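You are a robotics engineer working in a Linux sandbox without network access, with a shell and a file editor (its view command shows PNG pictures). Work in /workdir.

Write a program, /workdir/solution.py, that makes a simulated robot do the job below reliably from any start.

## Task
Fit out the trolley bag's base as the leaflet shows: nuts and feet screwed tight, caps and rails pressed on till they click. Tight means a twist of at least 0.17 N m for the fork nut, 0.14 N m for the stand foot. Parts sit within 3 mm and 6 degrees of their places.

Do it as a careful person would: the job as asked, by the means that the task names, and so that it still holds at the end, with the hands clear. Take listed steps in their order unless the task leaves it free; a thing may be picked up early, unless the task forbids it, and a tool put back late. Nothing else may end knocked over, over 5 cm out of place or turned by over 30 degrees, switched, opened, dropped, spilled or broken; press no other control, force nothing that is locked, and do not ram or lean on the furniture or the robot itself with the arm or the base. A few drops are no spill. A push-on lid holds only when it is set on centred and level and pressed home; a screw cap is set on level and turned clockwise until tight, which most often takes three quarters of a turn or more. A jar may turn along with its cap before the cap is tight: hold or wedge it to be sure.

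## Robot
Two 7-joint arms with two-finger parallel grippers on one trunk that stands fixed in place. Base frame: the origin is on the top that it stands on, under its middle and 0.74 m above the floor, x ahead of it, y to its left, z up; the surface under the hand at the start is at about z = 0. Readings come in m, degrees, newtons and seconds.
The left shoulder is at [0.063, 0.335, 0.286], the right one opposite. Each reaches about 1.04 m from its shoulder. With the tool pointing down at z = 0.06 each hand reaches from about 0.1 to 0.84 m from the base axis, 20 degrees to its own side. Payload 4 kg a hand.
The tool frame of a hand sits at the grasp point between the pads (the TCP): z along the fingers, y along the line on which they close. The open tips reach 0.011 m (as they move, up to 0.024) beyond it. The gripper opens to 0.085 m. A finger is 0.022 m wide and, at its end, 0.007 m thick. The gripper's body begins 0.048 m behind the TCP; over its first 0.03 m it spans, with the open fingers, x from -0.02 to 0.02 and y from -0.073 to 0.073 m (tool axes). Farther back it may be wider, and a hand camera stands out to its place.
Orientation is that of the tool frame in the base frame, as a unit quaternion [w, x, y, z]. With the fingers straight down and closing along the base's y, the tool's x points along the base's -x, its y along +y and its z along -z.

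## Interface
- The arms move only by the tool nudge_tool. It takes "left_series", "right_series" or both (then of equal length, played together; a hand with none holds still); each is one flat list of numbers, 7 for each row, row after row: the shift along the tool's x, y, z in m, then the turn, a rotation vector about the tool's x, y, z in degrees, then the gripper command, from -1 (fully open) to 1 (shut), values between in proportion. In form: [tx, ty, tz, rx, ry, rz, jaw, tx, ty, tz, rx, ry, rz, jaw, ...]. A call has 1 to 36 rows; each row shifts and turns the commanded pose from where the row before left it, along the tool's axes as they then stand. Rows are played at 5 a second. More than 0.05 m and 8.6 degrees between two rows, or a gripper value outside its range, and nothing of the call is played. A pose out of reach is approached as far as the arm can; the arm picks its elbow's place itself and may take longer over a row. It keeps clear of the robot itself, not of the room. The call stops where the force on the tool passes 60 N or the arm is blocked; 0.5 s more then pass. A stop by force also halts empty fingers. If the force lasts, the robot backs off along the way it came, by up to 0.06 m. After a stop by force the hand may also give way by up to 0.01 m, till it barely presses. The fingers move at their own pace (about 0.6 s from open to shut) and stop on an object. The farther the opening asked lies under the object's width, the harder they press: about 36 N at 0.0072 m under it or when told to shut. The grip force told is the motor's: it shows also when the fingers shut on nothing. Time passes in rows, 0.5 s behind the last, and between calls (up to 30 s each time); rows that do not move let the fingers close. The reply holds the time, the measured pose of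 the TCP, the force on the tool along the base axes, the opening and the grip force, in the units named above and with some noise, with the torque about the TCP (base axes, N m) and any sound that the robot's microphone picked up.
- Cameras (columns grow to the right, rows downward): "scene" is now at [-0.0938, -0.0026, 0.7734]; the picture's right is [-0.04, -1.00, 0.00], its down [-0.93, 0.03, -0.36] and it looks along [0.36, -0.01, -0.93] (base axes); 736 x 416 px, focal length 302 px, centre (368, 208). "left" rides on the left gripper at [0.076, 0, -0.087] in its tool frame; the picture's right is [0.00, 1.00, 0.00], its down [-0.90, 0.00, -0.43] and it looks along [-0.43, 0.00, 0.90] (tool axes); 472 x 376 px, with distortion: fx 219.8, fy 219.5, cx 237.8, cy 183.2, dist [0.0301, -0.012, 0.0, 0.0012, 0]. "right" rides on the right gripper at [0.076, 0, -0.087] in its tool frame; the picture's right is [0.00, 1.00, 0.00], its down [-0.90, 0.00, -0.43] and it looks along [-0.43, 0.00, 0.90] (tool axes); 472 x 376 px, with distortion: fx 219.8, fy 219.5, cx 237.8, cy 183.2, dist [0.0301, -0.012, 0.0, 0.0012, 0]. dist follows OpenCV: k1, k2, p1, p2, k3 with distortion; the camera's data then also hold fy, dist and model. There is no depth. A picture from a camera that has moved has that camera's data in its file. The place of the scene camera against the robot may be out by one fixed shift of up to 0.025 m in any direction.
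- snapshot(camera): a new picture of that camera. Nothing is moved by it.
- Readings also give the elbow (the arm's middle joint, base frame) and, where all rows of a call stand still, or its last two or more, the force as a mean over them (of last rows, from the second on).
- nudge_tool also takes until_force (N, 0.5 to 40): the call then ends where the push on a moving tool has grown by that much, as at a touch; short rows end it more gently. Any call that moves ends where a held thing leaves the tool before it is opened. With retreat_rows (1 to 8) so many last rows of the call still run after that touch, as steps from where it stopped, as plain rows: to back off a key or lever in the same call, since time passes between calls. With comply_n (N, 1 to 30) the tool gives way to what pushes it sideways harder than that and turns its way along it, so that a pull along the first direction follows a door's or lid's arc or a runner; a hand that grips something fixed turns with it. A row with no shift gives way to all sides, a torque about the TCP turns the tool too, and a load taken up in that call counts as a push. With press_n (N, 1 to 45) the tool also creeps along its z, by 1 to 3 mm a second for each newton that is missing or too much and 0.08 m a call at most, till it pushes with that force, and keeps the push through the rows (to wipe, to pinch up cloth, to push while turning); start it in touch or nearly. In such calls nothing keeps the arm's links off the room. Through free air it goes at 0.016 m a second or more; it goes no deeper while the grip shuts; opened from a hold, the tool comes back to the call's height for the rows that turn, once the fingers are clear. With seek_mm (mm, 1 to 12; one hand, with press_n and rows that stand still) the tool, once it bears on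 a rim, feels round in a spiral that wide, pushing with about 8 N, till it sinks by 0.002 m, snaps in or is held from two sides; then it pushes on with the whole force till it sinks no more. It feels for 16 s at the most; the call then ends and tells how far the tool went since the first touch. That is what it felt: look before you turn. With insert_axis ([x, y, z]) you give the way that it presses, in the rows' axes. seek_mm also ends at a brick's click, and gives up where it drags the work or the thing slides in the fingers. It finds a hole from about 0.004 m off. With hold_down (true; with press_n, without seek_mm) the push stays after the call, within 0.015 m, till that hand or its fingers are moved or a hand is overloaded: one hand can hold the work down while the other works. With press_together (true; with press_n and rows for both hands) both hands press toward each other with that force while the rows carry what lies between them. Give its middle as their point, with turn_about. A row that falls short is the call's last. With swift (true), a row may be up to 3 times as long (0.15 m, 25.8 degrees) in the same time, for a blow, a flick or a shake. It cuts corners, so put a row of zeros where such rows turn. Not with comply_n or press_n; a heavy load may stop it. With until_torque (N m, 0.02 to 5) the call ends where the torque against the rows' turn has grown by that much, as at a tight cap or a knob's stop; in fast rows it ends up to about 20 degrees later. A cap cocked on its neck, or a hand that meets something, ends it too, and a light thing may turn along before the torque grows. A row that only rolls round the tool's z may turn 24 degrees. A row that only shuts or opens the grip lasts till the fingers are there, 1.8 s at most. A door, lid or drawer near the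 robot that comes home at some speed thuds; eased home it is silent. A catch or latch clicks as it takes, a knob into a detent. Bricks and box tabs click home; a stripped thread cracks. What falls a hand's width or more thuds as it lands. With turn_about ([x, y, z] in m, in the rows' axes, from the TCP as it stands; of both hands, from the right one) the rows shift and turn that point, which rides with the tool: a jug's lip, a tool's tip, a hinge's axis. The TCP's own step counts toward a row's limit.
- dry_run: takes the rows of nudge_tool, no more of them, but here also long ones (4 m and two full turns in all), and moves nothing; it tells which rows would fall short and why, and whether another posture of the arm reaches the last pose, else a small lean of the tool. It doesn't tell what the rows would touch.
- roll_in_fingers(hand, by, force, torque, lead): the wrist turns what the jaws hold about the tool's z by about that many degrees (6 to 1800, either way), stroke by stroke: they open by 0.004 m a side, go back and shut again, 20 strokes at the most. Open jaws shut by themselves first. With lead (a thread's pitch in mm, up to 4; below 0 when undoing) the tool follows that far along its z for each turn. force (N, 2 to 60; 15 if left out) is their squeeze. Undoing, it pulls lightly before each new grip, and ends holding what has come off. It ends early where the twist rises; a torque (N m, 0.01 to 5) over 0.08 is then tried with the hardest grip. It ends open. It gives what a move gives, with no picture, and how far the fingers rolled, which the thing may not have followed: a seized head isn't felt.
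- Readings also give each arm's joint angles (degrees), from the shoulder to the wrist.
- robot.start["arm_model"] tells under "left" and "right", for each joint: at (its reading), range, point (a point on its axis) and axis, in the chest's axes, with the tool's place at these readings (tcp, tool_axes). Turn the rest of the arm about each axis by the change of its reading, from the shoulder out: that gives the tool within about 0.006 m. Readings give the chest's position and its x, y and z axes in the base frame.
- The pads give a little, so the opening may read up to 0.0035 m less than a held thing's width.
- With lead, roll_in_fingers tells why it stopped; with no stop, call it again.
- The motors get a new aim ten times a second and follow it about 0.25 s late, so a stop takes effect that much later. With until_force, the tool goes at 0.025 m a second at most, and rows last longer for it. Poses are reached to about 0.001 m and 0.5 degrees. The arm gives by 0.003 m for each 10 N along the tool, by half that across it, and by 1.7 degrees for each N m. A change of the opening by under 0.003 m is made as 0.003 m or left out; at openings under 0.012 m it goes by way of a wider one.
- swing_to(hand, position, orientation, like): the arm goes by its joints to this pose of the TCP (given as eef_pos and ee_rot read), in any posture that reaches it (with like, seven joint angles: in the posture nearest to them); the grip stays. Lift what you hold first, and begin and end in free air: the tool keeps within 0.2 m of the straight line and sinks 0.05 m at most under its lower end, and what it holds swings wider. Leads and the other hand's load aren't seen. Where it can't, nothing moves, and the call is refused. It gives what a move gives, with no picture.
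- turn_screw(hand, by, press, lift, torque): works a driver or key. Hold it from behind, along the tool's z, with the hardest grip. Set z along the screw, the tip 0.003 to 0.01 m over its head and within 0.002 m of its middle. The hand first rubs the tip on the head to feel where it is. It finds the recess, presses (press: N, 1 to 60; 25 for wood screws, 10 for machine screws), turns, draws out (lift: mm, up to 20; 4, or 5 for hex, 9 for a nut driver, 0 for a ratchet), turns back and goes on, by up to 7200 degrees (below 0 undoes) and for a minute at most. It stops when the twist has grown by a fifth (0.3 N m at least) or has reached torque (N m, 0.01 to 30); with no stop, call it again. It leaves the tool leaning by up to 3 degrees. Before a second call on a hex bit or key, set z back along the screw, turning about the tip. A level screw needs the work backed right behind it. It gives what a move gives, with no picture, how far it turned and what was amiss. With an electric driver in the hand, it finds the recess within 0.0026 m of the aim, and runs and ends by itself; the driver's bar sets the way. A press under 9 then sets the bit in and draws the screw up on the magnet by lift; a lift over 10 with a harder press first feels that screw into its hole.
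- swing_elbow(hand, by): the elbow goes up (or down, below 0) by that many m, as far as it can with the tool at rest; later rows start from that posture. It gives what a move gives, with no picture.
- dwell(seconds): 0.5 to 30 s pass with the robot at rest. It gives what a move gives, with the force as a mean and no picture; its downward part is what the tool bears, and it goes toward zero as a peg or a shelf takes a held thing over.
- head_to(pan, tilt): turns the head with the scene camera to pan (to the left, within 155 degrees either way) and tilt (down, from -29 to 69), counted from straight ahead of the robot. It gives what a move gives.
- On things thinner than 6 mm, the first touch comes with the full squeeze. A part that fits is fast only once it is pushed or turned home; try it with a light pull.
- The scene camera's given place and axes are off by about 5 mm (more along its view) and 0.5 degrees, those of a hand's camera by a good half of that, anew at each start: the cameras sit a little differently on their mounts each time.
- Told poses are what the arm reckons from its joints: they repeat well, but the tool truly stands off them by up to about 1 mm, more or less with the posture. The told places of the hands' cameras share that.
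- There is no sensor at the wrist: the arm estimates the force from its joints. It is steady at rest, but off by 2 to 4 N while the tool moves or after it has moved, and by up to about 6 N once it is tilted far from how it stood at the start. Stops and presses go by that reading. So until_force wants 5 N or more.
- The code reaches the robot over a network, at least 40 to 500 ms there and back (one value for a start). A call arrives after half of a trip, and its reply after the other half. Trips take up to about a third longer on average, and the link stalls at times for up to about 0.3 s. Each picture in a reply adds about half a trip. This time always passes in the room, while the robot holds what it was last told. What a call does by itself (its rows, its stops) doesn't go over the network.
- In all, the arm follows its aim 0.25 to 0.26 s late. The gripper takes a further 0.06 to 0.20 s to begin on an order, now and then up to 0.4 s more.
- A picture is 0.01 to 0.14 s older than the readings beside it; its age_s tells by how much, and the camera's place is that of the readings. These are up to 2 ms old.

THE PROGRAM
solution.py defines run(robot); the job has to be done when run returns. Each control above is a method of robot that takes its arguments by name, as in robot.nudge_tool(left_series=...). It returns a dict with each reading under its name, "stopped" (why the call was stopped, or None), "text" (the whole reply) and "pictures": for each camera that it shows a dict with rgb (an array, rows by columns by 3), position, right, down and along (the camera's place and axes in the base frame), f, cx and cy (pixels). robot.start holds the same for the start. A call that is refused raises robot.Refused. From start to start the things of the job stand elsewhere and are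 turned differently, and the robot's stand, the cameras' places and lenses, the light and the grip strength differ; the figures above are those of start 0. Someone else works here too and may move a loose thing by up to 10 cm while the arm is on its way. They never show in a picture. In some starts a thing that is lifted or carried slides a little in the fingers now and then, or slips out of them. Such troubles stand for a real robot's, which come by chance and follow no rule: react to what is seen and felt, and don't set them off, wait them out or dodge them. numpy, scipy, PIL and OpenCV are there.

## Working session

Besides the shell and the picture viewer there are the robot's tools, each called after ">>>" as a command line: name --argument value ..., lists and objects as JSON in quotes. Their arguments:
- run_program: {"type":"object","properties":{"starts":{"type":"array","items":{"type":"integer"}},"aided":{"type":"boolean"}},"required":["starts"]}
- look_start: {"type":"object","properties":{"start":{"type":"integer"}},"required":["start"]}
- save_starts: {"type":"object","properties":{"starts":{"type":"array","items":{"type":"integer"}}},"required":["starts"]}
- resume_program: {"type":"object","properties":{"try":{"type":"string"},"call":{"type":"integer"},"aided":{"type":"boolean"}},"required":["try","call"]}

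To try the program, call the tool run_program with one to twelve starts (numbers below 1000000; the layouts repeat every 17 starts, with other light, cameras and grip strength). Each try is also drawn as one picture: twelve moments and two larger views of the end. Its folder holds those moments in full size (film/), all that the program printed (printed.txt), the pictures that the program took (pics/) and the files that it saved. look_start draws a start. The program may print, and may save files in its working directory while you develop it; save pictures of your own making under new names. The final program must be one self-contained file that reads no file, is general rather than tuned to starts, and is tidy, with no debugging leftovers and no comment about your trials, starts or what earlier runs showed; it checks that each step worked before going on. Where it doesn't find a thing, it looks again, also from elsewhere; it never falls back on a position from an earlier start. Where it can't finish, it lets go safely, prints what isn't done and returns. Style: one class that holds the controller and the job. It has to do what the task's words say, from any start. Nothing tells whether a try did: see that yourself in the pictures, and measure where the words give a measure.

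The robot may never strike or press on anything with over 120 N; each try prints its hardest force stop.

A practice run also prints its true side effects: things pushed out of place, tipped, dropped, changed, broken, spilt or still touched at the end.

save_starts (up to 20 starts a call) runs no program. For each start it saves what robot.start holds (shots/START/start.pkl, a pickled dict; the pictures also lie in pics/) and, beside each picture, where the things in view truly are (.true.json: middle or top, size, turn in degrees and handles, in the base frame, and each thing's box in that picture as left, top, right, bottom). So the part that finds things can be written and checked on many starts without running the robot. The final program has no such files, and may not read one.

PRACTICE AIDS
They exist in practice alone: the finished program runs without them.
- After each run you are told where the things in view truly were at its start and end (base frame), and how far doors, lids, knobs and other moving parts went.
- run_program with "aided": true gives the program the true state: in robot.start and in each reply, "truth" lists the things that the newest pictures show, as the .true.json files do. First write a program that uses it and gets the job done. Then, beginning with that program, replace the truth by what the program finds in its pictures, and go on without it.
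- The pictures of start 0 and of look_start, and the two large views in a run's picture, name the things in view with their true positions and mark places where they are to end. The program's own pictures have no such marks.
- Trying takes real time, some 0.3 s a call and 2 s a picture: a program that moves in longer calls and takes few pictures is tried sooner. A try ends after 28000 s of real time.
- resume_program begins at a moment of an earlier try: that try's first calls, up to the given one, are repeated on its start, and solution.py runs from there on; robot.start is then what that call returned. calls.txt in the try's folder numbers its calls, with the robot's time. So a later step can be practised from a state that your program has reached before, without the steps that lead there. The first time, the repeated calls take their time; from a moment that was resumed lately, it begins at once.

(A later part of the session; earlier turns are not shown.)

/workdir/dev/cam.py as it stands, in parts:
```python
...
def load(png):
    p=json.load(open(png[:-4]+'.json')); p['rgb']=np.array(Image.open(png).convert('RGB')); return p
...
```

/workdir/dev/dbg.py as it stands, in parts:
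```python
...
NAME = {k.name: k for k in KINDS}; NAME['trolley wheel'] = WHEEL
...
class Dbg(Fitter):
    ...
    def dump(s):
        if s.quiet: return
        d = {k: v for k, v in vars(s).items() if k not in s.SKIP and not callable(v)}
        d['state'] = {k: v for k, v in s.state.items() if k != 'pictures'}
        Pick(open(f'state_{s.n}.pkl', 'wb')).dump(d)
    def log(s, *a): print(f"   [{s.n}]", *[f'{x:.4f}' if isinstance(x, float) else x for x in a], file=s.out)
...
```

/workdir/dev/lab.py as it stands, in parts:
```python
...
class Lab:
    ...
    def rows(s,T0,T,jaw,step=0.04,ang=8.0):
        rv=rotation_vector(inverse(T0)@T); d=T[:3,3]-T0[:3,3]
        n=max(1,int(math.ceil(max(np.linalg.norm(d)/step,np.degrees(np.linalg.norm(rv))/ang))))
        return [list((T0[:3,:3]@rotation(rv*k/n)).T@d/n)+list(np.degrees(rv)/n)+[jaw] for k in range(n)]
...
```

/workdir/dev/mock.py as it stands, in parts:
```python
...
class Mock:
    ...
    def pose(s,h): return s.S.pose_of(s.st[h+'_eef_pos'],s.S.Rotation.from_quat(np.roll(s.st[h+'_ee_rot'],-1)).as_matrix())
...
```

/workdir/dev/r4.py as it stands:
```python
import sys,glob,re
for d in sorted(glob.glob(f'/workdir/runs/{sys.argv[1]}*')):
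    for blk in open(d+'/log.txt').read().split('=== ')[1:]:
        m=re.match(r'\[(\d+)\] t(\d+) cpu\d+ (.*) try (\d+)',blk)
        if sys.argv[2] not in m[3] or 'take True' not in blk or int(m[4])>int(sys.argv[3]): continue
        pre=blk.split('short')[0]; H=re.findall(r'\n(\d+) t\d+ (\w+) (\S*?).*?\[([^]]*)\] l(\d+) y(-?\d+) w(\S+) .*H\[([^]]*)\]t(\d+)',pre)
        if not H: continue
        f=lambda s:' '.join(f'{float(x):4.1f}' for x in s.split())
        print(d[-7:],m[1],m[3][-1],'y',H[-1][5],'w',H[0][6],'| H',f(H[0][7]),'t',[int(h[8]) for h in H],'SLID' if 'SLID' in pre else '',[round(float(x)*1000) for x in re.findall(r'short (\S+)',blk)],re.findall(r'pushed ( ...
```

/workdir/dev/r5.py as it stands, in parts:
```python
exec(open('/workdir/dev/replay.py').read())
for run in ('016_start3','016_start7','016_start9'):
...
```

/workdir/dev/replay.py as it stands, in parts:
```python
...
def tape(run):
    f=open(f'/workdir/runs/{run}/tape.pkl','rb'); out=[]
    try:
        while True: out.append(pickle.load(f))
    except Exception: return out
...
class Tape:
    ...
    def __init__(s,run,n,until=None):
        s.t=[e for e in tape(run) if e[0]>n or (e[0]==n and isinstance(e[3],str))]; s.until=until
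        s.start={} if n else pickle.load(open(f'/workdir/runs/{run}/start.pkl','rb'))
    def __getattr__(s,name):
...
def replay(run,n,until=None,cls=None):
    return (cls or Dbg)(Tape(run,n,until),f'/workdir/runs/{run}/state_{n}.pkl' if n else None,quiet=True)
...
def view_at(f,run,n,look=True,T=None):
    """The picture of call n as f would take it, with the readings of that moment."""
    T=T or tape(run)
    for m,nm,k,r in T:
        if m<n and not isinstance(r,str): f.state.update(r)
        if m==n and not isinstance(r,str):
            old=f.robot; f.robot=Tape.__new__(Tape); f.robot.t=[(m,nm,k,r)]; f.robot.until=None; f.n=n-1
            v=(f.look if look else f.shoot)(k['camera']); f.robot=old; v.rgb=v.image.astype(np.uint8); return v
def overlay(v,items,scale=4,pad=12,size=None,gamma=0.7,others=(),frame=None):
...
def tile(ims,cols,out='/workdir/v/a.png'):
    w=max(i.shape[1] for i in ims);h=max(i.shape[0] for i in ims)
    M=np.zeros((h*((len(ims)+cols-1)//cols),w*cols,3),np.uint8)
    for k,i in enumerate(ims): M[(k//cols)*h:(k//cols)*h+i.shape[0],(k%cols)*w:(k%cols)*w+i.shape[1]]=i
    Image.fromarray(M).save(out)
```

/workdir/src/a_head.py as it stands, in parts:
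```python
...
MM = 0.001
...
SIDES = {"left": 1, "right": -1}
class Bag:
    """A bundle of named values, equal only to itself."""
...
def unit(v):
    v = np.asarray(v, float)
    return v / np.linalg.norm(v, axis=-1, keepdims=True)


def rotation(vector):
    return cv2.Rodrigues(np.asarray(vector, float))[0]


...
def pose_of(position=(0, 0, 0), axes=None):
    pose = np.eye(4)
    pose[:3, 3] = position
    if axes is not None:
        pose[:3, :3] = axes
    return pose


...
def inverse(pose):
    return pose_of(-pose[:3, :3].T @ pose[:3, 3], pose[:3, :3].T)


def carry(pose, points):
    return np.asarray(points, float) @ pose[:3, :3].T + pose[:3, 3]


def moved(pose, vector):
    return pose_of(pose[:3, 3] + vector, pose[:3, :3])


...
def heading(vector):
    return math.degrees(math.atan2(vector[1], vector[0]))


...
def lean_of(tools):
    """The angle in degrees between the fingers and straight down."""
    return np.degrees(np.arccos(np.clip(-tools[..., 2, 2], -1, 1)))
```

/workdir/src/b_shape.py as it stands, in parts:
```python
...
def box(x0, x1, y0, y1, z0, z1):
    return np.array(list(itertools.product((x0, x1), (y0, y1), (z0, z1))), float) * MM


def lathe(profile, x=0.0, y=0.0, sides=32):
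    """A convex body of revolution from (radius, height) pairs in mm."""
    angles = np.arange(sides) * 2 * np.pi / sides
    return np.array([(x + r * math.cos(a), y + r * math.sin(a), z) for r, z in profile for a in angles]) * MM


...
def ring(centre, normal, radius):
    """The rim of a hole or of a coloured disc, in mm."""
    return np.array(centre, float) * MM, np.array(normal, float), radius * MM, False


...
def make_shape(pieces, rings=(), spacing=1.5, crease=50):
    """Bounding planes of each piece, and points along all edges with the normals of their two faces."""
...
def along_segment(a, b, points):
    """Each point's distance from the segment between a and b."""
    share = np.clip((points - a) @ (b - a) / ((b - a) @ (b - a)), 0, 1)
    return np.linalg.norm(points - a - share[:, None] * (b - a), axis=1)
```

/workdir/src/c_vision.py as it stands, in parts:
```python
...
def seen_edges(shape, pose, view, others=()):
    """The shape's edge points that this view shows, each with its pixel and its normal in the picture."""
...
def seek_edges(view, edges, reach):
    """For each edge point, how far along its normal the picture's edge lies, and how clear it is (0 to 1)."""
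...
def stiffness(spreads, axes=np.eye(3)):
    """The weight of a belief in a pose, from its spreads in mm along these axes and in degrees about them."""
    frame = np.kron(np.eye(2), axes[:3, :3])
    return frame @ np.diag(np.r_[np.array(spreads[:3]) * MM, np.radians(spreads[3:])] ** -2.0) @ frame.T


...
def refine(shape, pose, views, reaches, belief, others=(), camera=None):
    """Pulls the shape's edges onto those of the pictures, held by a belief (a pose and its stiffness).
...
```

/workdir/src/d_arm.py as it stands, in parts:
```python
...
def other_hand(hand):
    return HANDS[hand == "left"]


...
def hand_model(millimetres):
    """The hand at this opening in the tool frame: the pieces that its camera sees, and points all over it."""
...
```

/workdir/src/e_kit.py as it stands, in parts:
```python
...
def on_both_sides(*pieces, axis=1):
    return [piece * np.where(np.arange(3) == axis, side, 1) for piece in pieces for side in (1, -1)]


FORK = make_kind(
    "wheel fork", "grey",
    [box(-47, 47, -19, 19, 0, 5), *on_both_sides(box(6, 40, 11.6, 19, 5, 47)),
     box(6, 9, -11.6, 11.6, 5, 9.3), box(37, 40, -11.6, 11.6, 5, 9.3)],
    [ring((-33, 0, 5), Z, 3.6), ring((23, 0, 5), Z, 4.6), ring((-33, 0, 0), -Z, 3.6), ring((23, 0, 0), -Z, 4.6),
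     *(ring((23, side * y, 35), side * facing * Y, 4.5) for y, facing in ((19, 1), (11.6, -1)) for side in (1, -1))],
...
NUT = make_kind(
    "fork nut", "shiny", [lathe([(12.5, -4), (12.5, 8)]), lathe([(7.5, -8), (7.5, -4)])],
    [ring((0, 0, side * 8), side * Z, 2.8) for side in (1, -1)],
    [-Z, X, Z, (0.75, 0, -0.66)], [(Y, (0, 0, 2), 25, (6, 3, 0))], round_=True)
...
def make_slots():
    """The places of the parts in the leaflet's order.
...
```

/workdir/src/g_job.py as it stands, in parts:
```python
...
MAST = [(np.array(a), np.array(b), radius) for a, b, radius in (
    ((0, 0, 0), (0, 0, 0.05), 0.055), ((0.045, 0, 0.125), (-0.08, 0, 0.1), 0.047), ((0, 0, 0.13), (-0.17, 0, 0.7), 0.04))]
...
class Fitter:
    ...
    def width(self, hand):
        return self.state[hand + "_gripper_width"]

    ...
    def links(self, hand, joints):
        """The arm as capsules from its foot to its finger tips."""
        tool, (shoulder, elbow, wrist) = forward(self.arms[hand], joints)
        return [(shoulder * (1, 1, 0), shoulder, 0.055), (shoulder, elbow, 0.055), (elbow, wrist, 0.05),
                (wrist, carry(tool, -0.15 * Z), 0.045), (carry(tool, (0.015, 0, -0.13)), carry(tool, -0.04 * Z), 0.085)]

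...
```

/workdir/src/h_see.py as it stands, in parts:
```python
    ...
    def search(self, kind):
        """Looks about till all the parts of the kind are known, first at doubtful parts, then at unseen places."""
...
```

```bash
cd /workdir && export OMP_NUM_THREADS=1 OPENBLAS_NUM_THREADS=1 && cat > dev/r6.py <<'E'
exec(open('/workdir/dev/replay.py').read())
import collections
C=collections.Counter(); rows=[]
for d in sorted(glob.glob('/workdir/runs/018_*')):
    out,model,chest=pickle.load(open(d+'/dry.pkl','rb'))
    f=Fitter(Bag(start=pickle.load(open(d+'/start.pkl','rb'))))
    for o in out:
        m=re.search(r'\(row (\d+): ([^;]*); short by (\S+) m and (\S+) deg',o['text'])
        if not m: C[o['what'],'ok']+=1; continue
        why=re.sub(r'\d','',m[2])[:30]; C[o['what'],why,int(m[1])==1]+=1
        if 'body' not in m[2] or int(m[1])==1: continue
        k=int(m[1])-1; P=o['poses']; dirn=unit(P[0][:3,3]-P[1][:3,3]); T=moved(P[k],dirn*float(m[3])); h=o['hand']
        body=carry(T,hand_model(round(o['op']/MM)).body); fing=carry(T,hand_model(round(o['op']/MM)).fingers); pts=np.vstack([body,fing])
        caps={'other':f.links(other_hand(h),o['qo']),'own':f.links(h,o['q'])[:1],'mast':MAST}[o['what']]
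        g=[(along_segment(a,b,pts)-r) for a,b,r in caps]; i=int(np.argmin([x.min() for x in g])); p=pts[g[i].argmin()]
        rows.append((o['what'],g[i].min()*1000,i,p[2]*1000,carry(inverse(T),p)*1000,lean_of(T),heading(p-caps[0][0])*SIDES[h],float(m[4])))
for k,v in sorted(C.items(),key=str): print(k,v)
for w in ('other','own','mast'):
    R=sorted([r for r in rows if r[0]==w],key=lambda r:r[3]); print(w,len(R))
    for r in R[::max(1,len(R)//45)]: print(f'  gap{r[1]:5.0f} cap{r[2]} z{r[3]:4.0f} pt{r[4].round().astype(int)} l{r[5]:.0f} az{r[6]:.0f} a{r[7]}')
E
python3 dev/r6.py; tail -25 runs/018_start6/log.txt | cut -c1-150
```

```text
(np.str_('mast'), "the arm would meet the robot's", False) 87
(np.str_('mast'), 'joint  at its end ( is at the ', True) 2
(np.str_('mast'), 'ok') 42
(np.str_('mast'), 'the arm would meet the other a', True) 1
(np.str_('other'), "the arm would meet the robot's", False) 137
(np.str_('other'), 'the arm would meet the other a', False) 151
(np.str_('own'), "the arm would meet the robot's", False) 199
(np.str_('own'), 'joint  at its end ( is at the ', False) 42
(np.str_('own'), 'joint ,  at its end ( is at th', False) 7
other 137
  gap  -14 cap0 z -11 pt[11 46 11] l57 az31 a0.0
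  gap    1 cap0 z  10 pt[11 25 23] l27 az28 a0.0
  gap   -2 cap0 z  14 pt[-11  26  21] l29 az2 a0.0
  gap    9 cap0 z  48 pt[  8 -56  -1] l36 az30 a0.0
  gap   60 cap0 z  62 pt[-14  74 -34] l5 az80 a0.0
  gap    1 cap0 z  71 pt[-14 -66 -67] l34 az65 a0.0
  gap    7 cap0 z  89 pt[-11 -50  11] l36 az55 a0.0
  gap    2 cap0 z  92 pt[ 14 -66 -67] l0 az76 a0.0
  gap    6 cap0 z  92 pt[ 14 -75 -67] l0 az23 a0.0
  gap    7 cap0 z  92 pt[-14  75 -67] l0 az9 a0.0
  gap    7 cap0 z  92 pt[ 14  75 -67] l0 az10 a0.0
  gap    7 cap0 z  92 pt[-14 -69 -67] l0 az40 a0.0
  gap    4 cap0 z  93 pt[ 14 -66 -67] l1 az36 a0.0
  gap    4 cap0 z  97 pt[-55  -6 -84] l34 az58 a0.0
  gap    3 cap0 z 103 pt[ -5 -69 -67] l12 az49 a0.0
  gap    7 cap0 z 111 pt[-11 -25  23] l59 az24 a0.0
  gap    2 cap0 z 113 pt[ 14 -75 -67] l24 az-15 a0.0
  gap    4 cap0 z 118 pt[ 97  15 -84] l6 az-10 a0.0
  gap    7 cap0 z 120 pt[ 97  15 -84] l17 az21 a0.0
  gap    8 cap0 z 130 pt[-11 -46  11] l49 az29 a0.0
  gap    1 cap0 z 136 pt[ 11 -50  11] l57 az98 a0.0
  gap    6 cap0 z 143 pt[  97  -15 -118] l0 az16 a0.0
  gap    2 cap0 z 143 pt[  97  -15 -118] l0 az74 a0.0
  gap    6 cap0 z 144 pt[ 14 -74 -34] l9 az37 a0.0
  gap    5 cap0 z 149 pt[-11 -26  21] l29 az51 a0.0
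  gap    5 cap0 z 156 pt[-11  50  11] l58 az-33 a0.0
  gap    5 cap0 z 161 pt[ 11 -26  21] l39 az58 a0.0
  gap    3 cap0 z 167 pt[-14  75 -67] l0 az53 a0.0
  gap    5 cap0 z 167 pt[-14  66 -67] l0 az47 a0.0
  gap    7 cap0 z 167 pt[ 14  75 -67] l0 az12 a0.0
  gap    6 cap0 z 169 pt[  5 -25  23] l59 az37 a0.0
  gap   -6 cap0 z 173 pt[  80   44 -149] l19 az79 a0.0
  gap    8 cap0 z 181 pt[-11 -46  11] l58 az12 a0.0
  gap    2 cap0 z 185 pt[-55 -22 -84] l5 az-1 a0.0
  gap    3 cap0 z 188 pt[-55  22 -84] l5 az66 a0.0
  gap    4 cap0 z 192 pt[ 97 -15 -84] l6 az14 a0.0
  gap   -1 cap0 z 193 pt[  80   44 -168] l0 az37 a0.0
  gap    5 cap0 z 193 pt[  80  -44 -168] l0 az9 a0.0
  gap   -2 cap0 z 193 pt[  80  -44 -168] l0 az72 a0.0
  gap    3 cap0 z 193 pt[  80  -44 -168] l0 az-19 a0.0
  gap    5 cap0 z 196 pt[11 32 21] l27 az47 a0.0
  gap    5 cap0 z 204 pt[-14 -74 -34] l9 az39 a0.0
  gap    2 cap0 z 218 pt[ -55   22 -118] l0 az27 a0.0
  gap    5 cap0 z 225 pt[-14 -75 -67] l6 az65 a0.0
  gap    6 cap0 z 227 pt[ -6 -75 -67] l0 az55 a0.0
  gap   17 cap0 z 250 pt[ 97 -15 -84] l65 az87 a0.0
own 199
  gap   -6 cap0 z  -8 pt[-11  46  11] l49 az94 a0.0
  gap  -17 cap0 z   9 pt[-10 -43   9] l47 az-123 a0.0
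  gap  -12 cap0 z  14 pt[ 11 -18  23] l43 az92 a0.0
  gap   -7 cap0 z  21 pt[ 11 -25  23] l43 az97 a0.0
  gap    3 cap0 z  30 pt[-11 -46  11] l57 az-19 a0.0
  gap    5 cap0 z  34 pt[ 11 -25  23] l58 az23 a0.0
  gap    9 cap0 z  41 pt[-11  46  11] l58 az-8 a0.0
  gap   -1 cap0 z  47 pt[-11  50  11] l55 az131 a0.0
  gap    1 cap0 z  50 pt[ 11 -50  11] l46 az123 a0.0
  gap   -1 cap0 z  53 pt[ 14 -48 -22] l50 az-21 a0.0
  gap    0 cap0 z  61 pt[-20 -30 -20] l47 az72 a0.0
  gap   -0 cap0 z  72 pt[11 46 11] l46 az172 a0.0
  gap    1 cap0 z  87 pt[-20 -52 -32] l52 az-6 a0.0
  gap   -8 cap0 z  94 pt[ 73 -15 -84] l52 az177 a0.0
  gap    4 cap0 z  99 pt[11 50 11] l46 az-27 a0.0
  gap   -0 cap0 z 106 pt[ 14 -69 -67] l52 az106 a0.0
  gap    4 cap0 z 110 pt[ 11 -25  23] l31 az44 a0.0
  gap   -2 cap0 z 115 pt[-11 -50  11] l40 az-66 a0.0
  gap    3 cap0 z 119 pt[11 25 23] l45 az21 a0.0
  gap   -3 cap0 z 127 pt[ 97 -15 -84] l42 az33 a0.0
  gap    6 cap0 z 139 pt[-11 -26  21] l59 az76 a0.0
  gap   -5 cap0 z 141 pt[ 97  15 -84] l46 az-3 a0.0
  gap   32 cap0 z 147 pt[-14  56 -24] l58 az-64 a0.0
  gap    1 cap0 z 154 pt[-8 39  9] l54 az-21 a0.0
  gap   11 cap0 z 159 pt[-20 -52 -32] l76 az23 a0.0
  gap    2 cap0 z 165 pt[-10 -42   9] l58 az77 a0.0
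  gap   -0 cap0 z 175 pt[-11  50  11] l49 az104 a0.0
  gap    4 cap0 z 185 pt[ 14 -66 -67] l55 az-30 a0.0
  gap    1 cap0 z 188 pt[-11 -32  21] l79 az-103 a0.0
  gap   -4 cap0 z 193 pt[ 97 -15 -84] l55 az-2 a0.0
  gap    0 cap0 z 197 pt[-20 -32 -20] l47 az71 a0.0
  gap    2 cap0 z 201 pt[-14  49 -22] l25 az1 a0.0
  gap    1 cap0 z 205 pt[-11 -18  23] l25 az-23 a0.0
  gap   -0 cap0 z 208 pt[ 11 -26  21] l36 az25 a0.0
  gap   -6 cap0 z 213 pt[ 11 -25  23] l31 az51 a0.0
  gap   -8 cap0 z 222 pt[ 97 -15 -84] l31 az46 a0.0
  gap   -9 cap0 z 225 pt[-8 39  9] l58 az-60 a0.0
  gap    4 cap0 z 230 pt[ 11 -26  21] l55 az-61 a0.0
  gap    4 cap0 z 240 pt[-11  50  11] l35 az-84 a0.0
  gap    5 cap0 z 244 pt[ 11 -50  11] l40 az-106 a0.0
  gap   -3 cap0 z 253 pt[-14  56 -24] l49 az84 a0.0
  gap   -3 cap0 z 259 pt[ 14  56 -24] l49 az91 a0.0
  gap  -11 cap0 z 267 pt[ 14  75 -67] l0 az-10 a0.0
  gap    5 cap0 z 273 pt[ 97 -15 -84] l42 az-13 a0.0
  gap    7 cap0 z 278 pt[  97  -15 -118] l0 az-87 a0.0
  gap   -0 cap0 z 284 pt[-55  -6 -84] l0 az60 a0.0
  gap   -5 cap0 z 287 pt[-14  75 -67] l0 az-13 a0.0
  gap  -10 cap0 z 287 pt[-55 -22 -84] l25 az52 a0.0
  gap    8 cap0 z 297 pt[-55  22 -84] l22 az-118 a0.0
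  gap    5 cap0 z 304 pt[-55  22 -84] l0 az-0 a0.0
mast 87
  gap   -6 cap0 z  23 pt[-11 -32  21] l37 az-43 a0.0
  gap   -3 cap0 z  34 pt[-11 -32  21] l46 az10 a0.0
  gap   -4 cap0 z  37 pt[-5 32 21] l53 az-9 a0.0
  gap   -4 cap0 z  39 pt[-11  32  21] l53 az-8 a0.0
  gap    0 cap0 z  47 pt[-11  50  11] l41 az-53 a0.0
  gap   -4 cap1 z 102 pt[ 14  74 -43] l42 az21 a0.0
  gap  -15 cap1 z 104 pt[ 14  65 -79] l0 az-128 a0.0
  gap  -11 cap1 z 105 pt[ 14 -62 -80] l0 az-109 a0.0
  gap  -11 cap1 z 105 pt[ 14 -62 -80] l0 az-119 a0.0
  gap  -18 cap1 z 105 pt[ 14  65 -80] l0 az-146 a0.0
  gap  -28 cap1 z 105 pt[-14  65 -80] l0 az-157 a0.0
  gap  -30 cap1 z 109 pt[11 50 11] l0 az-160 a0.0
  gap  -18 cap1 z 109 pt[ 97  15 -84] l0 az-163 a0.0
  gap  -39 cap1 z 109 pt[ 85 -15 -84] l0 az177 a0.0
  gap  -38 cap1 z 109 pt[ 85 -15 -84] l0 az-179 a0.0
  gap  -31 cap1 z 109 pt[ 97  15 -84] l0 az-177 a0.0
  gap  -39 cap1 z 109 pt[-55  22 -84] l0 az173 a0.0
  gap  -30 cap1 z 110 pt[ 14 -71 -79] l56 az-1 a0.0
  gap  -28 cap1 z 110 pt[-14  61 -92] l33 az12 a0.0
  gap  -20 cap1 z 110 pt[ 14  58 -92] l35 az1 a0.0
  gap  -18 cap1 z 111 pt[ 14  61 -92] l33 az22 a0.0
  gap  -28 cap1 z 115 pt[11 18 -1] l56 az18 a0.0
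  gap  -39 cap1 z 115 pt[ 97  15 -90] l0 az-29 a0.0
  gap  -30 cap1 z 115 pt[ 97 -15 -90] l0 az-132 a0.0
  gap  -38 cap1 z 116 pt[ 14 -71 -79] l56 az1 a0.0
  gap  -29 cap1 z 117 pt[ 14 -71 -79] l11 az-13 a0.0
  gap  -22 cap1 z 117 pt[ 14 -58 -92] l0 az-31 a0.0
  gap  -45 cap1 z 118 pt[-55 -16 -92] l0 az0 a0.0
  gap  -30 cap1 z 118 pt[-19  33 -93] l0 az-1 a0.0
  gap  -43 cap1 z 119 pt[-51 -22 -94] l0 az8 a0.0
  gap  -46 cap1 z 119 pt[ 97  -2 -94] l0 az5 a0.0
  gap  -37 cap1 z 119 pt[-40  22 -94] l1 az5 a0.0
  gap  -41 cap1 z 120 pt[-20  17 -20] l0 az-14 a0.0
  gap  -42 cap1 z 120 pt[ 73  -4 -84] l35 az11 a0.0
  gap  -45 cap1 z 120 pt[  8 -38  10] l46 az4 a0.0
  gap  -42 cap1 z 122 pt[-28 -16 -92] l15 az5 a0.0
  gap  -44 cap1 z 122 pt[ 20 -30 -22] l0 az1 a0.0
  gap  -33 cap1 z 122 pt[ 11 -26  17] l38 az44 a0.0
  gap  -40 cap1 z 125 pt[ 60 -15 -84] l24 az-11 a0.0
  gap  -13 cap1 z 125 pt[-55  16 -84] l37 az-13 a0.0
  gap  -42 cap1 z 125 pt[-11 -26 -17] l46 az-5 a0.0
  gap  -27 cap1 z 125 pt[ 48 -15 -90] l17 az-8 a0.0
  gap  -40 cap1 z 125 pt[-40 -22 -94] l11 az-3 a0.0
  gap  -46 cap1 z 126 pt[  8  30 -24] l11 az-1 a0.0
  gap  -34 cap1 z 126 pt[11 26 21] l38 az15 a0.0
  gap  -34 cap1 z 127 pt[-20  30 -22] l11 az-18 a0.0
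  gap  -41 cap1 z 127 pt[ 11 -26  21] l53 az7 a0.0
  gap  -43 cap1 z 129 pt[-55  16 -92] l15 az0 a0.0
  gap  -40 cap1 z 130 pt[ 19 -30 -42] l56 az-4 a0.0
  gap  -37 cap1 z 132 pt[ 11 -26  21] l20 az-8 a0.0
  gap  -37 cap1 z 132 pt[ 4 26 21] l37 az-4 a0.0
  gap  -20 cap1 z 134 pt[ 14  73 -34] l0 az-161 a0.0
  gap  -18 cap1 z 134 pt[-14  73 -34] l0 az-154 a0.0
  gap  -35 cap1 z 134 pt[-15 -13 -34] l1 az10 a0.0
  gap  -23 cap1 z 135 pt[ 73 -15 -84] l42 az18 a0.0
  gap  -32 cap1 z 136 pt[ 20 -30 -22] l38 az12 a0.0
  gap  -32 cap1 z 137 pt[11 18 23] l0 az1 a0.0
  gap  -28 cap1 z 139 pt[ 11 -26  21] l0 az5 a0.0
  gap  -19 cap2 z 167 pt[ -5  69 -67] l0 az-131 a0.0
  gap  -30 cap2 z 175 pt[  80  -44 -149] l0 az-139 a0.0
  gap  -28 cap2 z 194 pt[ 14  74 -34] l0 az-139 a0.0
  gap  -26 cap2 z 194 pt[ 14  56 -24] l11 az-133 a0.0
  gap  -18 cap2 z 203 pt[ -6  74 -43] l0 az-133 a0.0
  gap  -26 cap2 z 218 pt[-14  66 -58] l0 az-149 a0.0
  gap  -23 cap2 z 219 pt[ 8 39  9] l33 az143 a0.0
  gap  -28 cap2 z 244 pt[ 97 -15 -84] l0 az165 a0.0
  gap  -23 cap2 z 254 pt[-14  73 -34] l0 az-152 a0.0
  gap  -26 cap2 z 257 pt[ 97 -15 -84] l11 az-160 a0.0
  gap  -22 cap2 z 268 pt[  75  -44 -168] l0 az-170 a0.0
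  gap  -21 cap2 z 268 pt[  66  -44 -168] l0 az170 a0.0
  gap  -21 cap2 z 278 pt[ -55   16 -118] l0 az162 a0.0
  gap  -23 cap2 z 278 pt[ -55   16 -118] l0 az167 a0.0
  gap  -26 cap2 z 282 pt[  97  -15 -118] l8 az171 a0.0
  gap  -24 cap2 z 287 pt[ 14  69 -67] l0 az-164 a0.0
  gap  -24 cap2 z 288 pt[  80  -28 -168] l0 az161 a0.0
  gap  -23 cap2 z 303 pt[ 97  15 -90] l8 az-167 a0.0
  gap  -23 cap2 z 304 pt[ 97 -15 -84] l0 az178 a0.0
  gap  -29 cap2 z 304 pt[ 97  15 -84] l0 az-179 a0.0
  gap  -27 cap2 z 305 pt[ 97 -15 -84] l18 az-171 a0.0
  gap  -24 cap2 z 310 pt[  80  -44 -149] l0 az-163 a0.0
  gap  -18 cap2 z 320 pt[  73  -44 -149] l8 az-162 a0.0
  gap  -24 cap2 z 323 pt[ 97  15 -90] l8 az-168 a0.0
  gap  -27 cap2 z 328 pt[  80  -44 -168] l0 az-172 a0.0
  gap  -24 cap2 z 334 pt[ -55   22 -114] l0 az165 a0.0
  gap  -25 cap2 z 349 pt[  80   37 -149] l0 az-168 a0.0
  gap  -21 cap2 z 353 pt[  80   44 -149] l8 az173 a0.0
  gap  -24 cap2 z 392 pt[  80   44 -162] l8 az-170 a0.0
214 t508 nudge_tool  r[-121.7 -174.   272. ] l21 y28 w85.1 F[ 0  1 -1]
215 t508 nudge_tool  r[-121.7 -174.   272. ] l21 y28 w85.1 F[ 0  1 -1]
216 t510 nudge_tool  r[-121.8 -174.   272. ] l21 y28 w50.4 F[ 0  1 -1]
217 t511 nudge_tool  r[-121.8 -174.   271.9] l21 y28 w35.2 F[ 0  1 -1]
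218 t512 nudge_tool  r[-121.8 -174.   271.8] l21 y28 w85.1 F[ 0  0 -1]
219 t513 nudge_tool  r[-121.8 -174.   271.9] l21 y28 w85.1 F[-1  1 -1]
220 t514 nudge_tool  r[-121.8 -174.   271.8] l21 y28 w50.4 F[-1  1 -1]
221 t516 nudge_tool  r[-121.8 -174.   271.8] l21 y28 w85.1 F[ 0  1 -1]
222 t517 nudge_tool  r[-121.8 -174.   271.7] l21 y28 w50.4 F[ 0  1 -1]
223 t518 nudge_tool  r[-121.8 -174.   271.7] l21 y28 w35.2 F[-1  1 -1]
   [223] Traceback (most recent call last):
  File "solution.py", line 1864, in guarded
    try: job()
         ~~~^^
  File "solution.py", line 1898, in job
    f.park(hand)
    ~~~~~~^^^^^^
  File "solution.py", line 1079, in park
    self.travel(hand, self.park_pose(hand), make_way=False)
    ~~~~~~~~~~~^^^^^^^^^^^^^^^^^^^^^^^^^^^^^^^^^^^^^^^^^^^^
  File "solution.py", line 1070, in travel
    raise Stuck(f"the {hand} hand finds no clear way")
<run_path>.Stuck: the right hand finds no clear way

   [223] END cpu 11.3339
```

```bash
cd /workdir && export OMP_NUM_THREADS=1 OPENBLAS_NUM_THREADS=1 && sed -i "s/if 'body' not in m\[2\]/if 'other arm' not in m[2]/; s/for w in ('other','own','mast')/for w in ('other',)/; s/len(R)\/\/45/len(R)\/\/25/" dev/r6.py && python3 dev/r6.py | tail -27; cat dev/m9.py | head -40
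```

```text
other 151
  gap   14 cap0 z  92 pt[-14 -66 -67] l0 az59 a0.0
  gap    4 cap0 z 118 pt[-55 -22 -92] l0 az28 a0.0
  gap    8 cap0 z 143 pt[ -55  -22 -118] l0 az15 a0.0
  gap    1 cap0 z 187 pt[ 14  69 -67] l0 az108 a0.0
  gap    6 cap0 z 197 pt[ 14 -69 -67] l12 az43 a0.0
  gap    6 cap0 z 208 pt[-11 -25  23] l59 az41 a0.0
  gap   10 cap0 z 227 pt[ -5 -69 -67] l0 az43 a0.0
  gap    6 cap0 z 236 pt[ 14  66 -67] l17 az-3 a0.0
  gap    9 cap0 z 244 pt[  97   15 -118] l19 az48 a0.0
  gap   11 cap0 z 253 pt[ 97  15 -84] l6 az24 a0.0
  gap    4 cap0 z 267 pt[ -5 -69 -67] l0 az107 a0.0
  gap    7 cap0 z 269 pt[  80  -44 -168] l31 az37 a0.0
  gap   15 cap0 z 278 pt[  97  -15 -118] l0 az74 a0.0
  gap   16 cap0 z 284 pt[ 14  69 -67] l19 az65 a0.0
  gap   16 cap0 z 287 pt[ 14  66 -67] l0 az76 a0.0
  gap   12 cap1 z 287 pt[-14  75 -67] l0 az20 a0.0
  gap   11 cap1 z 298 pt[ 97  -4 -84] l9 az39 a0.0
  gap   16 cap1 z 307 pt[  80   44 -149] l17 az43 a0.0
  gap    7 cap1 z 309 pt[  80  -44 -149] l0 az53 a0.0
  gap   10 cap1 z 322 pt[  80  -44 -149] l9 az46 a0.0
  gap   19 cap1 z 328 pt[  75  -44 -168] l0 az40 a0.0
  gap   -2 cap1 z 332 pt[ 97  15 -84] l27 az38 a0.0
  gap   11 cap1 z 338 pt[ -55   22 -118] l0 az14 a0.0
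  gap    9 cap1 z 369 pt[  80   44 -149] l17 az41 a0.0
  gap   -8 cap1 z 381 pt[  80   44 -149] l17 az26 a0.0
  gap  -31 cap1 z 388 pt[  80  -44 -168] l0 az-31 a0.0
exec(open('/workdir/dev/vis.py').read())
r='006_start0'
V=lambda nm,ks,D=D0L,r=r:[snap(r,f'{nm}{k}',D) for k in ks]
ims=[]
def M(tag,*a,**k):
    print('--',tag); x,sh,po=measure(*a,**k); ims.extend(overlay(v,[(sh,po)],size=380,gamma=0.55) for v in a[3][:4]); print(po[:3,3])
def cap(xi,xo,zt,y1,zb):
    R=9;L=16
    c=carry(turn(X,90),lathe([(R,-L/2),(R,L/2-1),(R-1,L/2)]))
    return make_shape([c,box(xi,xo,-y1,y1,zb,zt),box(-xo,-xi,-y1,y1,zb,zt),box(-xi,xi,-y1,y1,zb,-9)])
for zt in (-5,-10):
  M('cap',cap,dict(xi=10.5,xo=14.5,zt=zt,y1=6.7,zb=-17),shift(0.2665,0.2303,0.0252),V('ac',[0,1])+V('pin',[1,0])+[snap('003_start0','p7',D0L),snap('003_start0','p8',D0L)],dof='z',reaches=(3,2,2,1.5))
tile(ims,4)
```

```bash
cd /workdir && export OMP_NUM_THREADS=1 OPENBLAS_NUM_THREADS=1 && cat > dev/mkviews.py <<'E'
"""collects the views of run 016 with the pan's pose, by slot and stage"""
exec(open('/workdir/dev/replay.py').read())
out=[]
for s in (0,1,2,3,5,6,7,8,9,10,14,16):
    run=f'016_start{s}'; T=tape(run); L=open(f'/workdir/runs/{run}/log.txt').read()
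    for blk in L.split('=== ')[1:]:
        m=re.match(r'\[(\d+)\] t(\d+) cpu\d+ (.*) (L|R) try (\d+)',blk); n0=int(m[1])
        lines=re.findall(r'\[(\d+)\]   pan \[([^]]*)\] \[([^]]*)\]',blk)
        if not lines: continue
        f=Dbg(Bag(start={}),f'/workdir/runs/{run}/state_{n0}.pkl',quiet=True); f.tape=None; f.note=lambda *a:None
        helds={int(x) for x in re.findall(r'\[(\d+)\]   held share',blk)}; confs={int(x) for x in re.findall(r'\[(\d+)\] confirm',blk)}
        for n,p,r in lines:
            n=int(n); e=[e for e in T if e[0]==n and e[1]=='snapshot']
            if not e: continue
            v=view_at(f,run,n,False,T); v.image=v.rgb; del v.rgb; h=e[0][2]['camera']
            pan=pose_of(np.array(p.split(),float)*MM,rotation(np.radians(np.array(r.split(),float))))
            v.hands=None
            out.append(dict(run=s,n=n,n0=n0,kind=m[3],side=m[4],tryno=int(m[5]),held=n in helds,conf=n in confs,view=vars(v),pan=pan,truth=e[0][3].get('truth'),hand=h,width=f.width(h),
               done=[x.done for x in f.slots]))
pickle.dump(out,open('/workdir/v/views016.pkl','wb')); print(len(out))
E
time python3 dev/mkviews.py; ls -la v/views016.pkl
```

```text
811
-rw-r--r-- 1 agent agent 435133688 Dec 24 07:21 v/views016.pkl
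real	0m9.858s
user	0m8.042s
sys	0m1.497s
```

```bash
cd /workdir && export OMP_NUM_THREADS=1 OPENBLAS_NUM_THREADS=1 && cat > dev/m11.py <<'E'
exec(open('/workdir/dev/replay.py').read())
D=pickle.load(open('/workdir/v/views016.pkl','rb')); SL=make_slots()
def slot(name,side): return next(s for s in SL if s.kind.name==name and s.side==(1 if side=='L' else -1))
def V(d): v=Bag(**d['view']); v.image=v.image.astype(np.float32); return v
def hand(d): return (hand_model(round(d['width']/MM)).shape,d['view']['tool'])
def descend(make,p,items,steps=(0.8,0.4,0.2)):
    def score(p,refit=False):
        sh=make(**p); tot=0;L=0
        for it in items:
            if refit: it['pose']=refine(sh,it['pose'],[it['v']],(2,2),it['belief'],it['others']).pose
            e=seen_edges(sh,it['pose'],it['v'],it['others'])
            if not len(e.pixels): continue
            o,c=seek_edges(it['v'],e,2); tot+=(e.weights*c*np.exp(-0.5*(o/0.6)**2)).sum(); L+=e.weights.sum()
        return tot-0.3*L,tot/L
    for st in steps:
        best=score(p,True); print(round(best[1],3),{k:round(v,2) for k,v in p.items()},flush=True)
        for k in p:
            for sg in (1,-1):
                while (s:=score({**p,k:p[k]+sg*st}))[0]>best[0]: best=s; p[k]+=sg*st
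    print(round(score(p,True)[1],3),{k:round(v,2) for k,v in p.items()})
if __name__=='__main__':
  if sys.argv[1]=='fork':
    def fork(x0,x1,y,t,a,b,yi,H,rz,ra,rb,hz,hr):
        return make_shape([box(x0,x1,-y,y,0,t),*on_both_sides(box(a,b,yi,y,t,H)),box(a,ra,-yi,yi,t,rz),box(rb,b,-yi,yi,t,rz)],
          [ring((23,0,t),Z,4.6),*(ring((23,s*yy,hz),s*fa*Y,hr) for yy,fa in ((y,1),(yi,-1)) for s in (1,-1))])
    items=[]
    for d in D:
        if d['tryno']==1 and ((d['kind']=='wheel fork' and d['conf']) or (d['kind']=='fork nut' and d['conf'])):
            P=d['pan']@slot('wheel fork',d['side']).pose
            items.append(dict(v=V(d),pose=P,belief=(P,stiffness((.5,.5,.01,.01,.01,.5))),others=[hand(d)]+[(NUT.shape,d['pan']@slot('fork nut',d['side']).pose)]*(d['kind']=='fork nut')))
    print(len(items)); descend(fork,dict(x0=-47,x1=47,y=19,t=5,a=6,b=40,yi=11.6,H=47,rz=9.3,ra=9,rb=37,hz=35,hr=4.5),items[:40])
  else:
    def wheel(r0,r1,r2,h0,h1,hub,bore):
        return make_shape([lathe([(r0,-h0),(r1,-h1),(r2,0),(r1,h1),(r0,h0)],sides=40)],[ring((0,0,s*h0),s*Z,r) for s in (1,-1) for r in (bore,hub)])
    items=[]
    for d in D:
        if (d['kind']=='axle pin' and d['conf']) or (d['kind']=='axle cap' and d['tryno']==1 and not d['conf']) or (d['kind']=='wheel' and d['conf']):
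            P=d['pan']@slot('wheel',d['side']).pose
            items.append(dict(v=V(d),pose=P,belief=(P,stiffness((.5,.5,.01,.01,.01,.5))),others=[hand(d),(FORK.shape,d['pan']@slot('wheel fork',d['side']).pose)]))
    print(len(items)); descend(wheel,dict(r0=23,r1=27,r2=28,h0=10.5,h1=7.2,hub=19.2,bore=4.2),items[::max(1,len(items)//45)])
E
(python3 dev/m11.py fork > /tmp/a.txt &  python3 dev/m11.py wheel > /tmp/b.txt; wait); cat /tmp/a.txt /tmp/b.txt
```

```text
31
0.78 {'x0': -47, 'x1': 47, 'y': 19, 't': 5, 'a': 6, 'b': 40, 'yi': 11.6, 'H': 47, 'rz': 9.3, 'ra': 9, 'rb': 37, 'hz': 35, 'hr': 4.5}
0.78 {'x0': -47, 'x1': 47, 'y': 19, 't': 5, 'a': 6, 'b': 40, 'yi': 11.6, 'H': 47, 'rz': 9.3, 'ra': 9, 'rb': 37, 'hz': 35.8, 'hr': 4.5}
0.78 {'x0': -47, 'x1': 47, 'y': 19, 't': 5, 'a': 6, 'b': 40, 'yi': 11.6, 'H': 47, 'rz': 9.3, 'ra': 9, 'rb': 37.4, 'hz': 35.4, 'hr': 4.5}
0.786 {'x0': -47, 'x1': 47.2, 'y': 19, 't': 5, 'a': 6, 'b': 40, 'yi': 11.6, 'H': 47, 'rz': 9.5, 'ra': 9, 'rb': 37.2, 'hz': 35.6, 'hr': 4.5}
127
0.699 {'r0': 23, 'r1': 27, 'r2': 28, 'h0': 10.5, 'h1': 7.2, 'hub': 19.2, 'bore': 4.2}
0.695 {'r0': 23, 'r1': 27, 'r2': 28, 'h0': 10.5, 'h1': 7.2, 'hub': 20.0, 'bore': 7.4}
0.701 {'r0': 23, 'r1': 27, 'r2': 28, 'h0': 10.5, 'h1': 7.2, 'hub': 20.0, 'bore': 6.2}
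0.7 {'r0': 23, 'r1': 27, 'r2': 28, 'h0': 10.5, 'h1': 7.2, 'hub': 20.0, 'bore': 6.4}
```

```bash
cd /workdir && export OMP_NUM_THREADS=1 OPENBLAS_NUM_THREADS=1 && python3 dev/r4.py 016 "wheel" 1 | grep -v fork | head -60 | cut -c1-120 | awk 'NR%2==0'; cat > dev/m12.py <<'E'
exec(open('/workdir/dev/m11.py').read().split("if __name__")[0])
ims=[]
seen=set()
for d in D:
    if d['held'] and d['tryno']==1 and d['run'] in (2,7) and (d['kind'],d['run']) not in seen:
        t=min(d['truth'],key=lambda t:np.linalg.norm(t['centre']-d['view']['tool'][:3,3])); v=V(d); T=v.tool; k=NAME[d['kind']]
        if NAME.get(t['name']) is not k: continue
        seen.add((d['kind'],d['run']))
        c=np.array(t['centre']); sl=slot(d['kind'],d['side'])
        R=min((d['pan']@sl.pose@k.twins),key=lambda P:0)
        P=pose_of(c,R[:3,:3])@pose_of(-k.shape.middle)
        ims.append(overlay(v,[(k.shape,P)],size=230,gamma=.55,others=[hand(d)]))
tile(ims,6)
E
python3 dev/m12.py
```

```text
_start0 45 R y 90 w 38.1 | H  0.3  0.1  0.3 t [0, 2, 0, 0, 0, 0] SLID [0] []
_start0 177 R y -90 w 21.3 | H  1.0 -0.4 -0.9 t [90, 91, 91, 91, 91, 91]  [0] []
_start1 45 R y 90 w 38.0 | H -0.3  0.2 -0.3 t [1, 1, 0, 4, 1, 0] SLID [1] []
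_start1 163 R y -90 w 21.2 | H -0.1  0.3 -0.9 t [90, 90, 90, 90, 91, 90]  [0] []
start10 45 R y -90 w 37.9 | H  0.5  0.4  0.2 t [0, 1, 0, 0, 0, 0]  [0] []
start10 152 R y 90 w 21.1 | H -0.3  0.3  0.2 t [91, 89, 90, 90, 90, 90] SLID [-2] []
start14 46 R y -90 w 38.0 | H -0.0  0.5 -0.5 t [0, 0, 0, 0, 0, 0]  [0] []
start14 135 R y -90 w 21.2 | H -0.6  0.2 -0.3 t [90, 91, 90, 90, 90, 90]  [-1] []
start16 45 R y 180 w 33.9 | H -0.8 -0.6  0.7 t [0, 1, 0, 0, 0, 0]  [0] []
start16 200 R y -90 w 21.3 | H  0.5  0.6 -2.4 t [90, 89, 89, 89, 89, 89] SLID [-2] []
_start2 45 R y 90 w 38.0 | H  0.0 -0.5  0.5 t [0, 0, 0, 0, 0, 0]  [0] []
_start2 180 R y -90 w 20.8 | H -0.6  0.1 -0.1 t [90, 90, 90, 90, 90, 90]  [0] []
_start3 46 R y 90 w 38.1 | H -0.8  0.7 -1.0 t [0, 0, 0, 0, 0, 0] SLID [1] []
_start3 164 R y -90 w 21.1 | H  0.1  1.0 -0.7 t [90, 89, 89, 89, 89, 89] SLID [-2] []
_start5 45 R y -0 w 34.1 | H  0.2 -0.8 -0.8 t [0, 0, 0, 0, 0, 0]  [1] []
_start5 196 R y 90 w 20.9 | H  1.4  0.4 -1.2 t [90, 91, 91, 91, 90, 90] SLID [-2] []
_start6 45 R y -90 w 38.1 | H  0.5 -0.2  0.7 t [0, 0, 0, 0, 0, 0]  [0] []
_start6 171 R y 90 w 20.9 | H -1.0  0.1 -0.8 t [90, 90, 91, 90, 90, 90] SLID [-2] []
_start7 45 R y -90 w 38.0 | H  0.8  0.0 -1.2 t [0, 0, 0, 0, 1, 0]  [0] []
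_start7 186 R y -90 w 21.2 | H  2.0 -0.4 -2.2 t [90, 90, 90, 90, 90, 90] SLID [-2] []
_start8 45 R y -90 w 38.1 | H -0.0  0.4  0.4 t [0, 0, 0, 0, 0, 0]  [1] []
_start8 155 R y -89 w 21.1 | H  0.1 -0.9 -0.7 t [90, 89, 90, 90, 90, 90] SLID [-2] []
_start9 45 R y -90 w 38.2 | H  1.2  0.1  1.6 t [2, 2, 0, 0, 0, 0]  [0] []
_start9 158 R y -89 w 21.2 | H  0.3  0.0 -1.6 t [90, 89, 89, 89, 89, 89] SLID [36, -2] []
```

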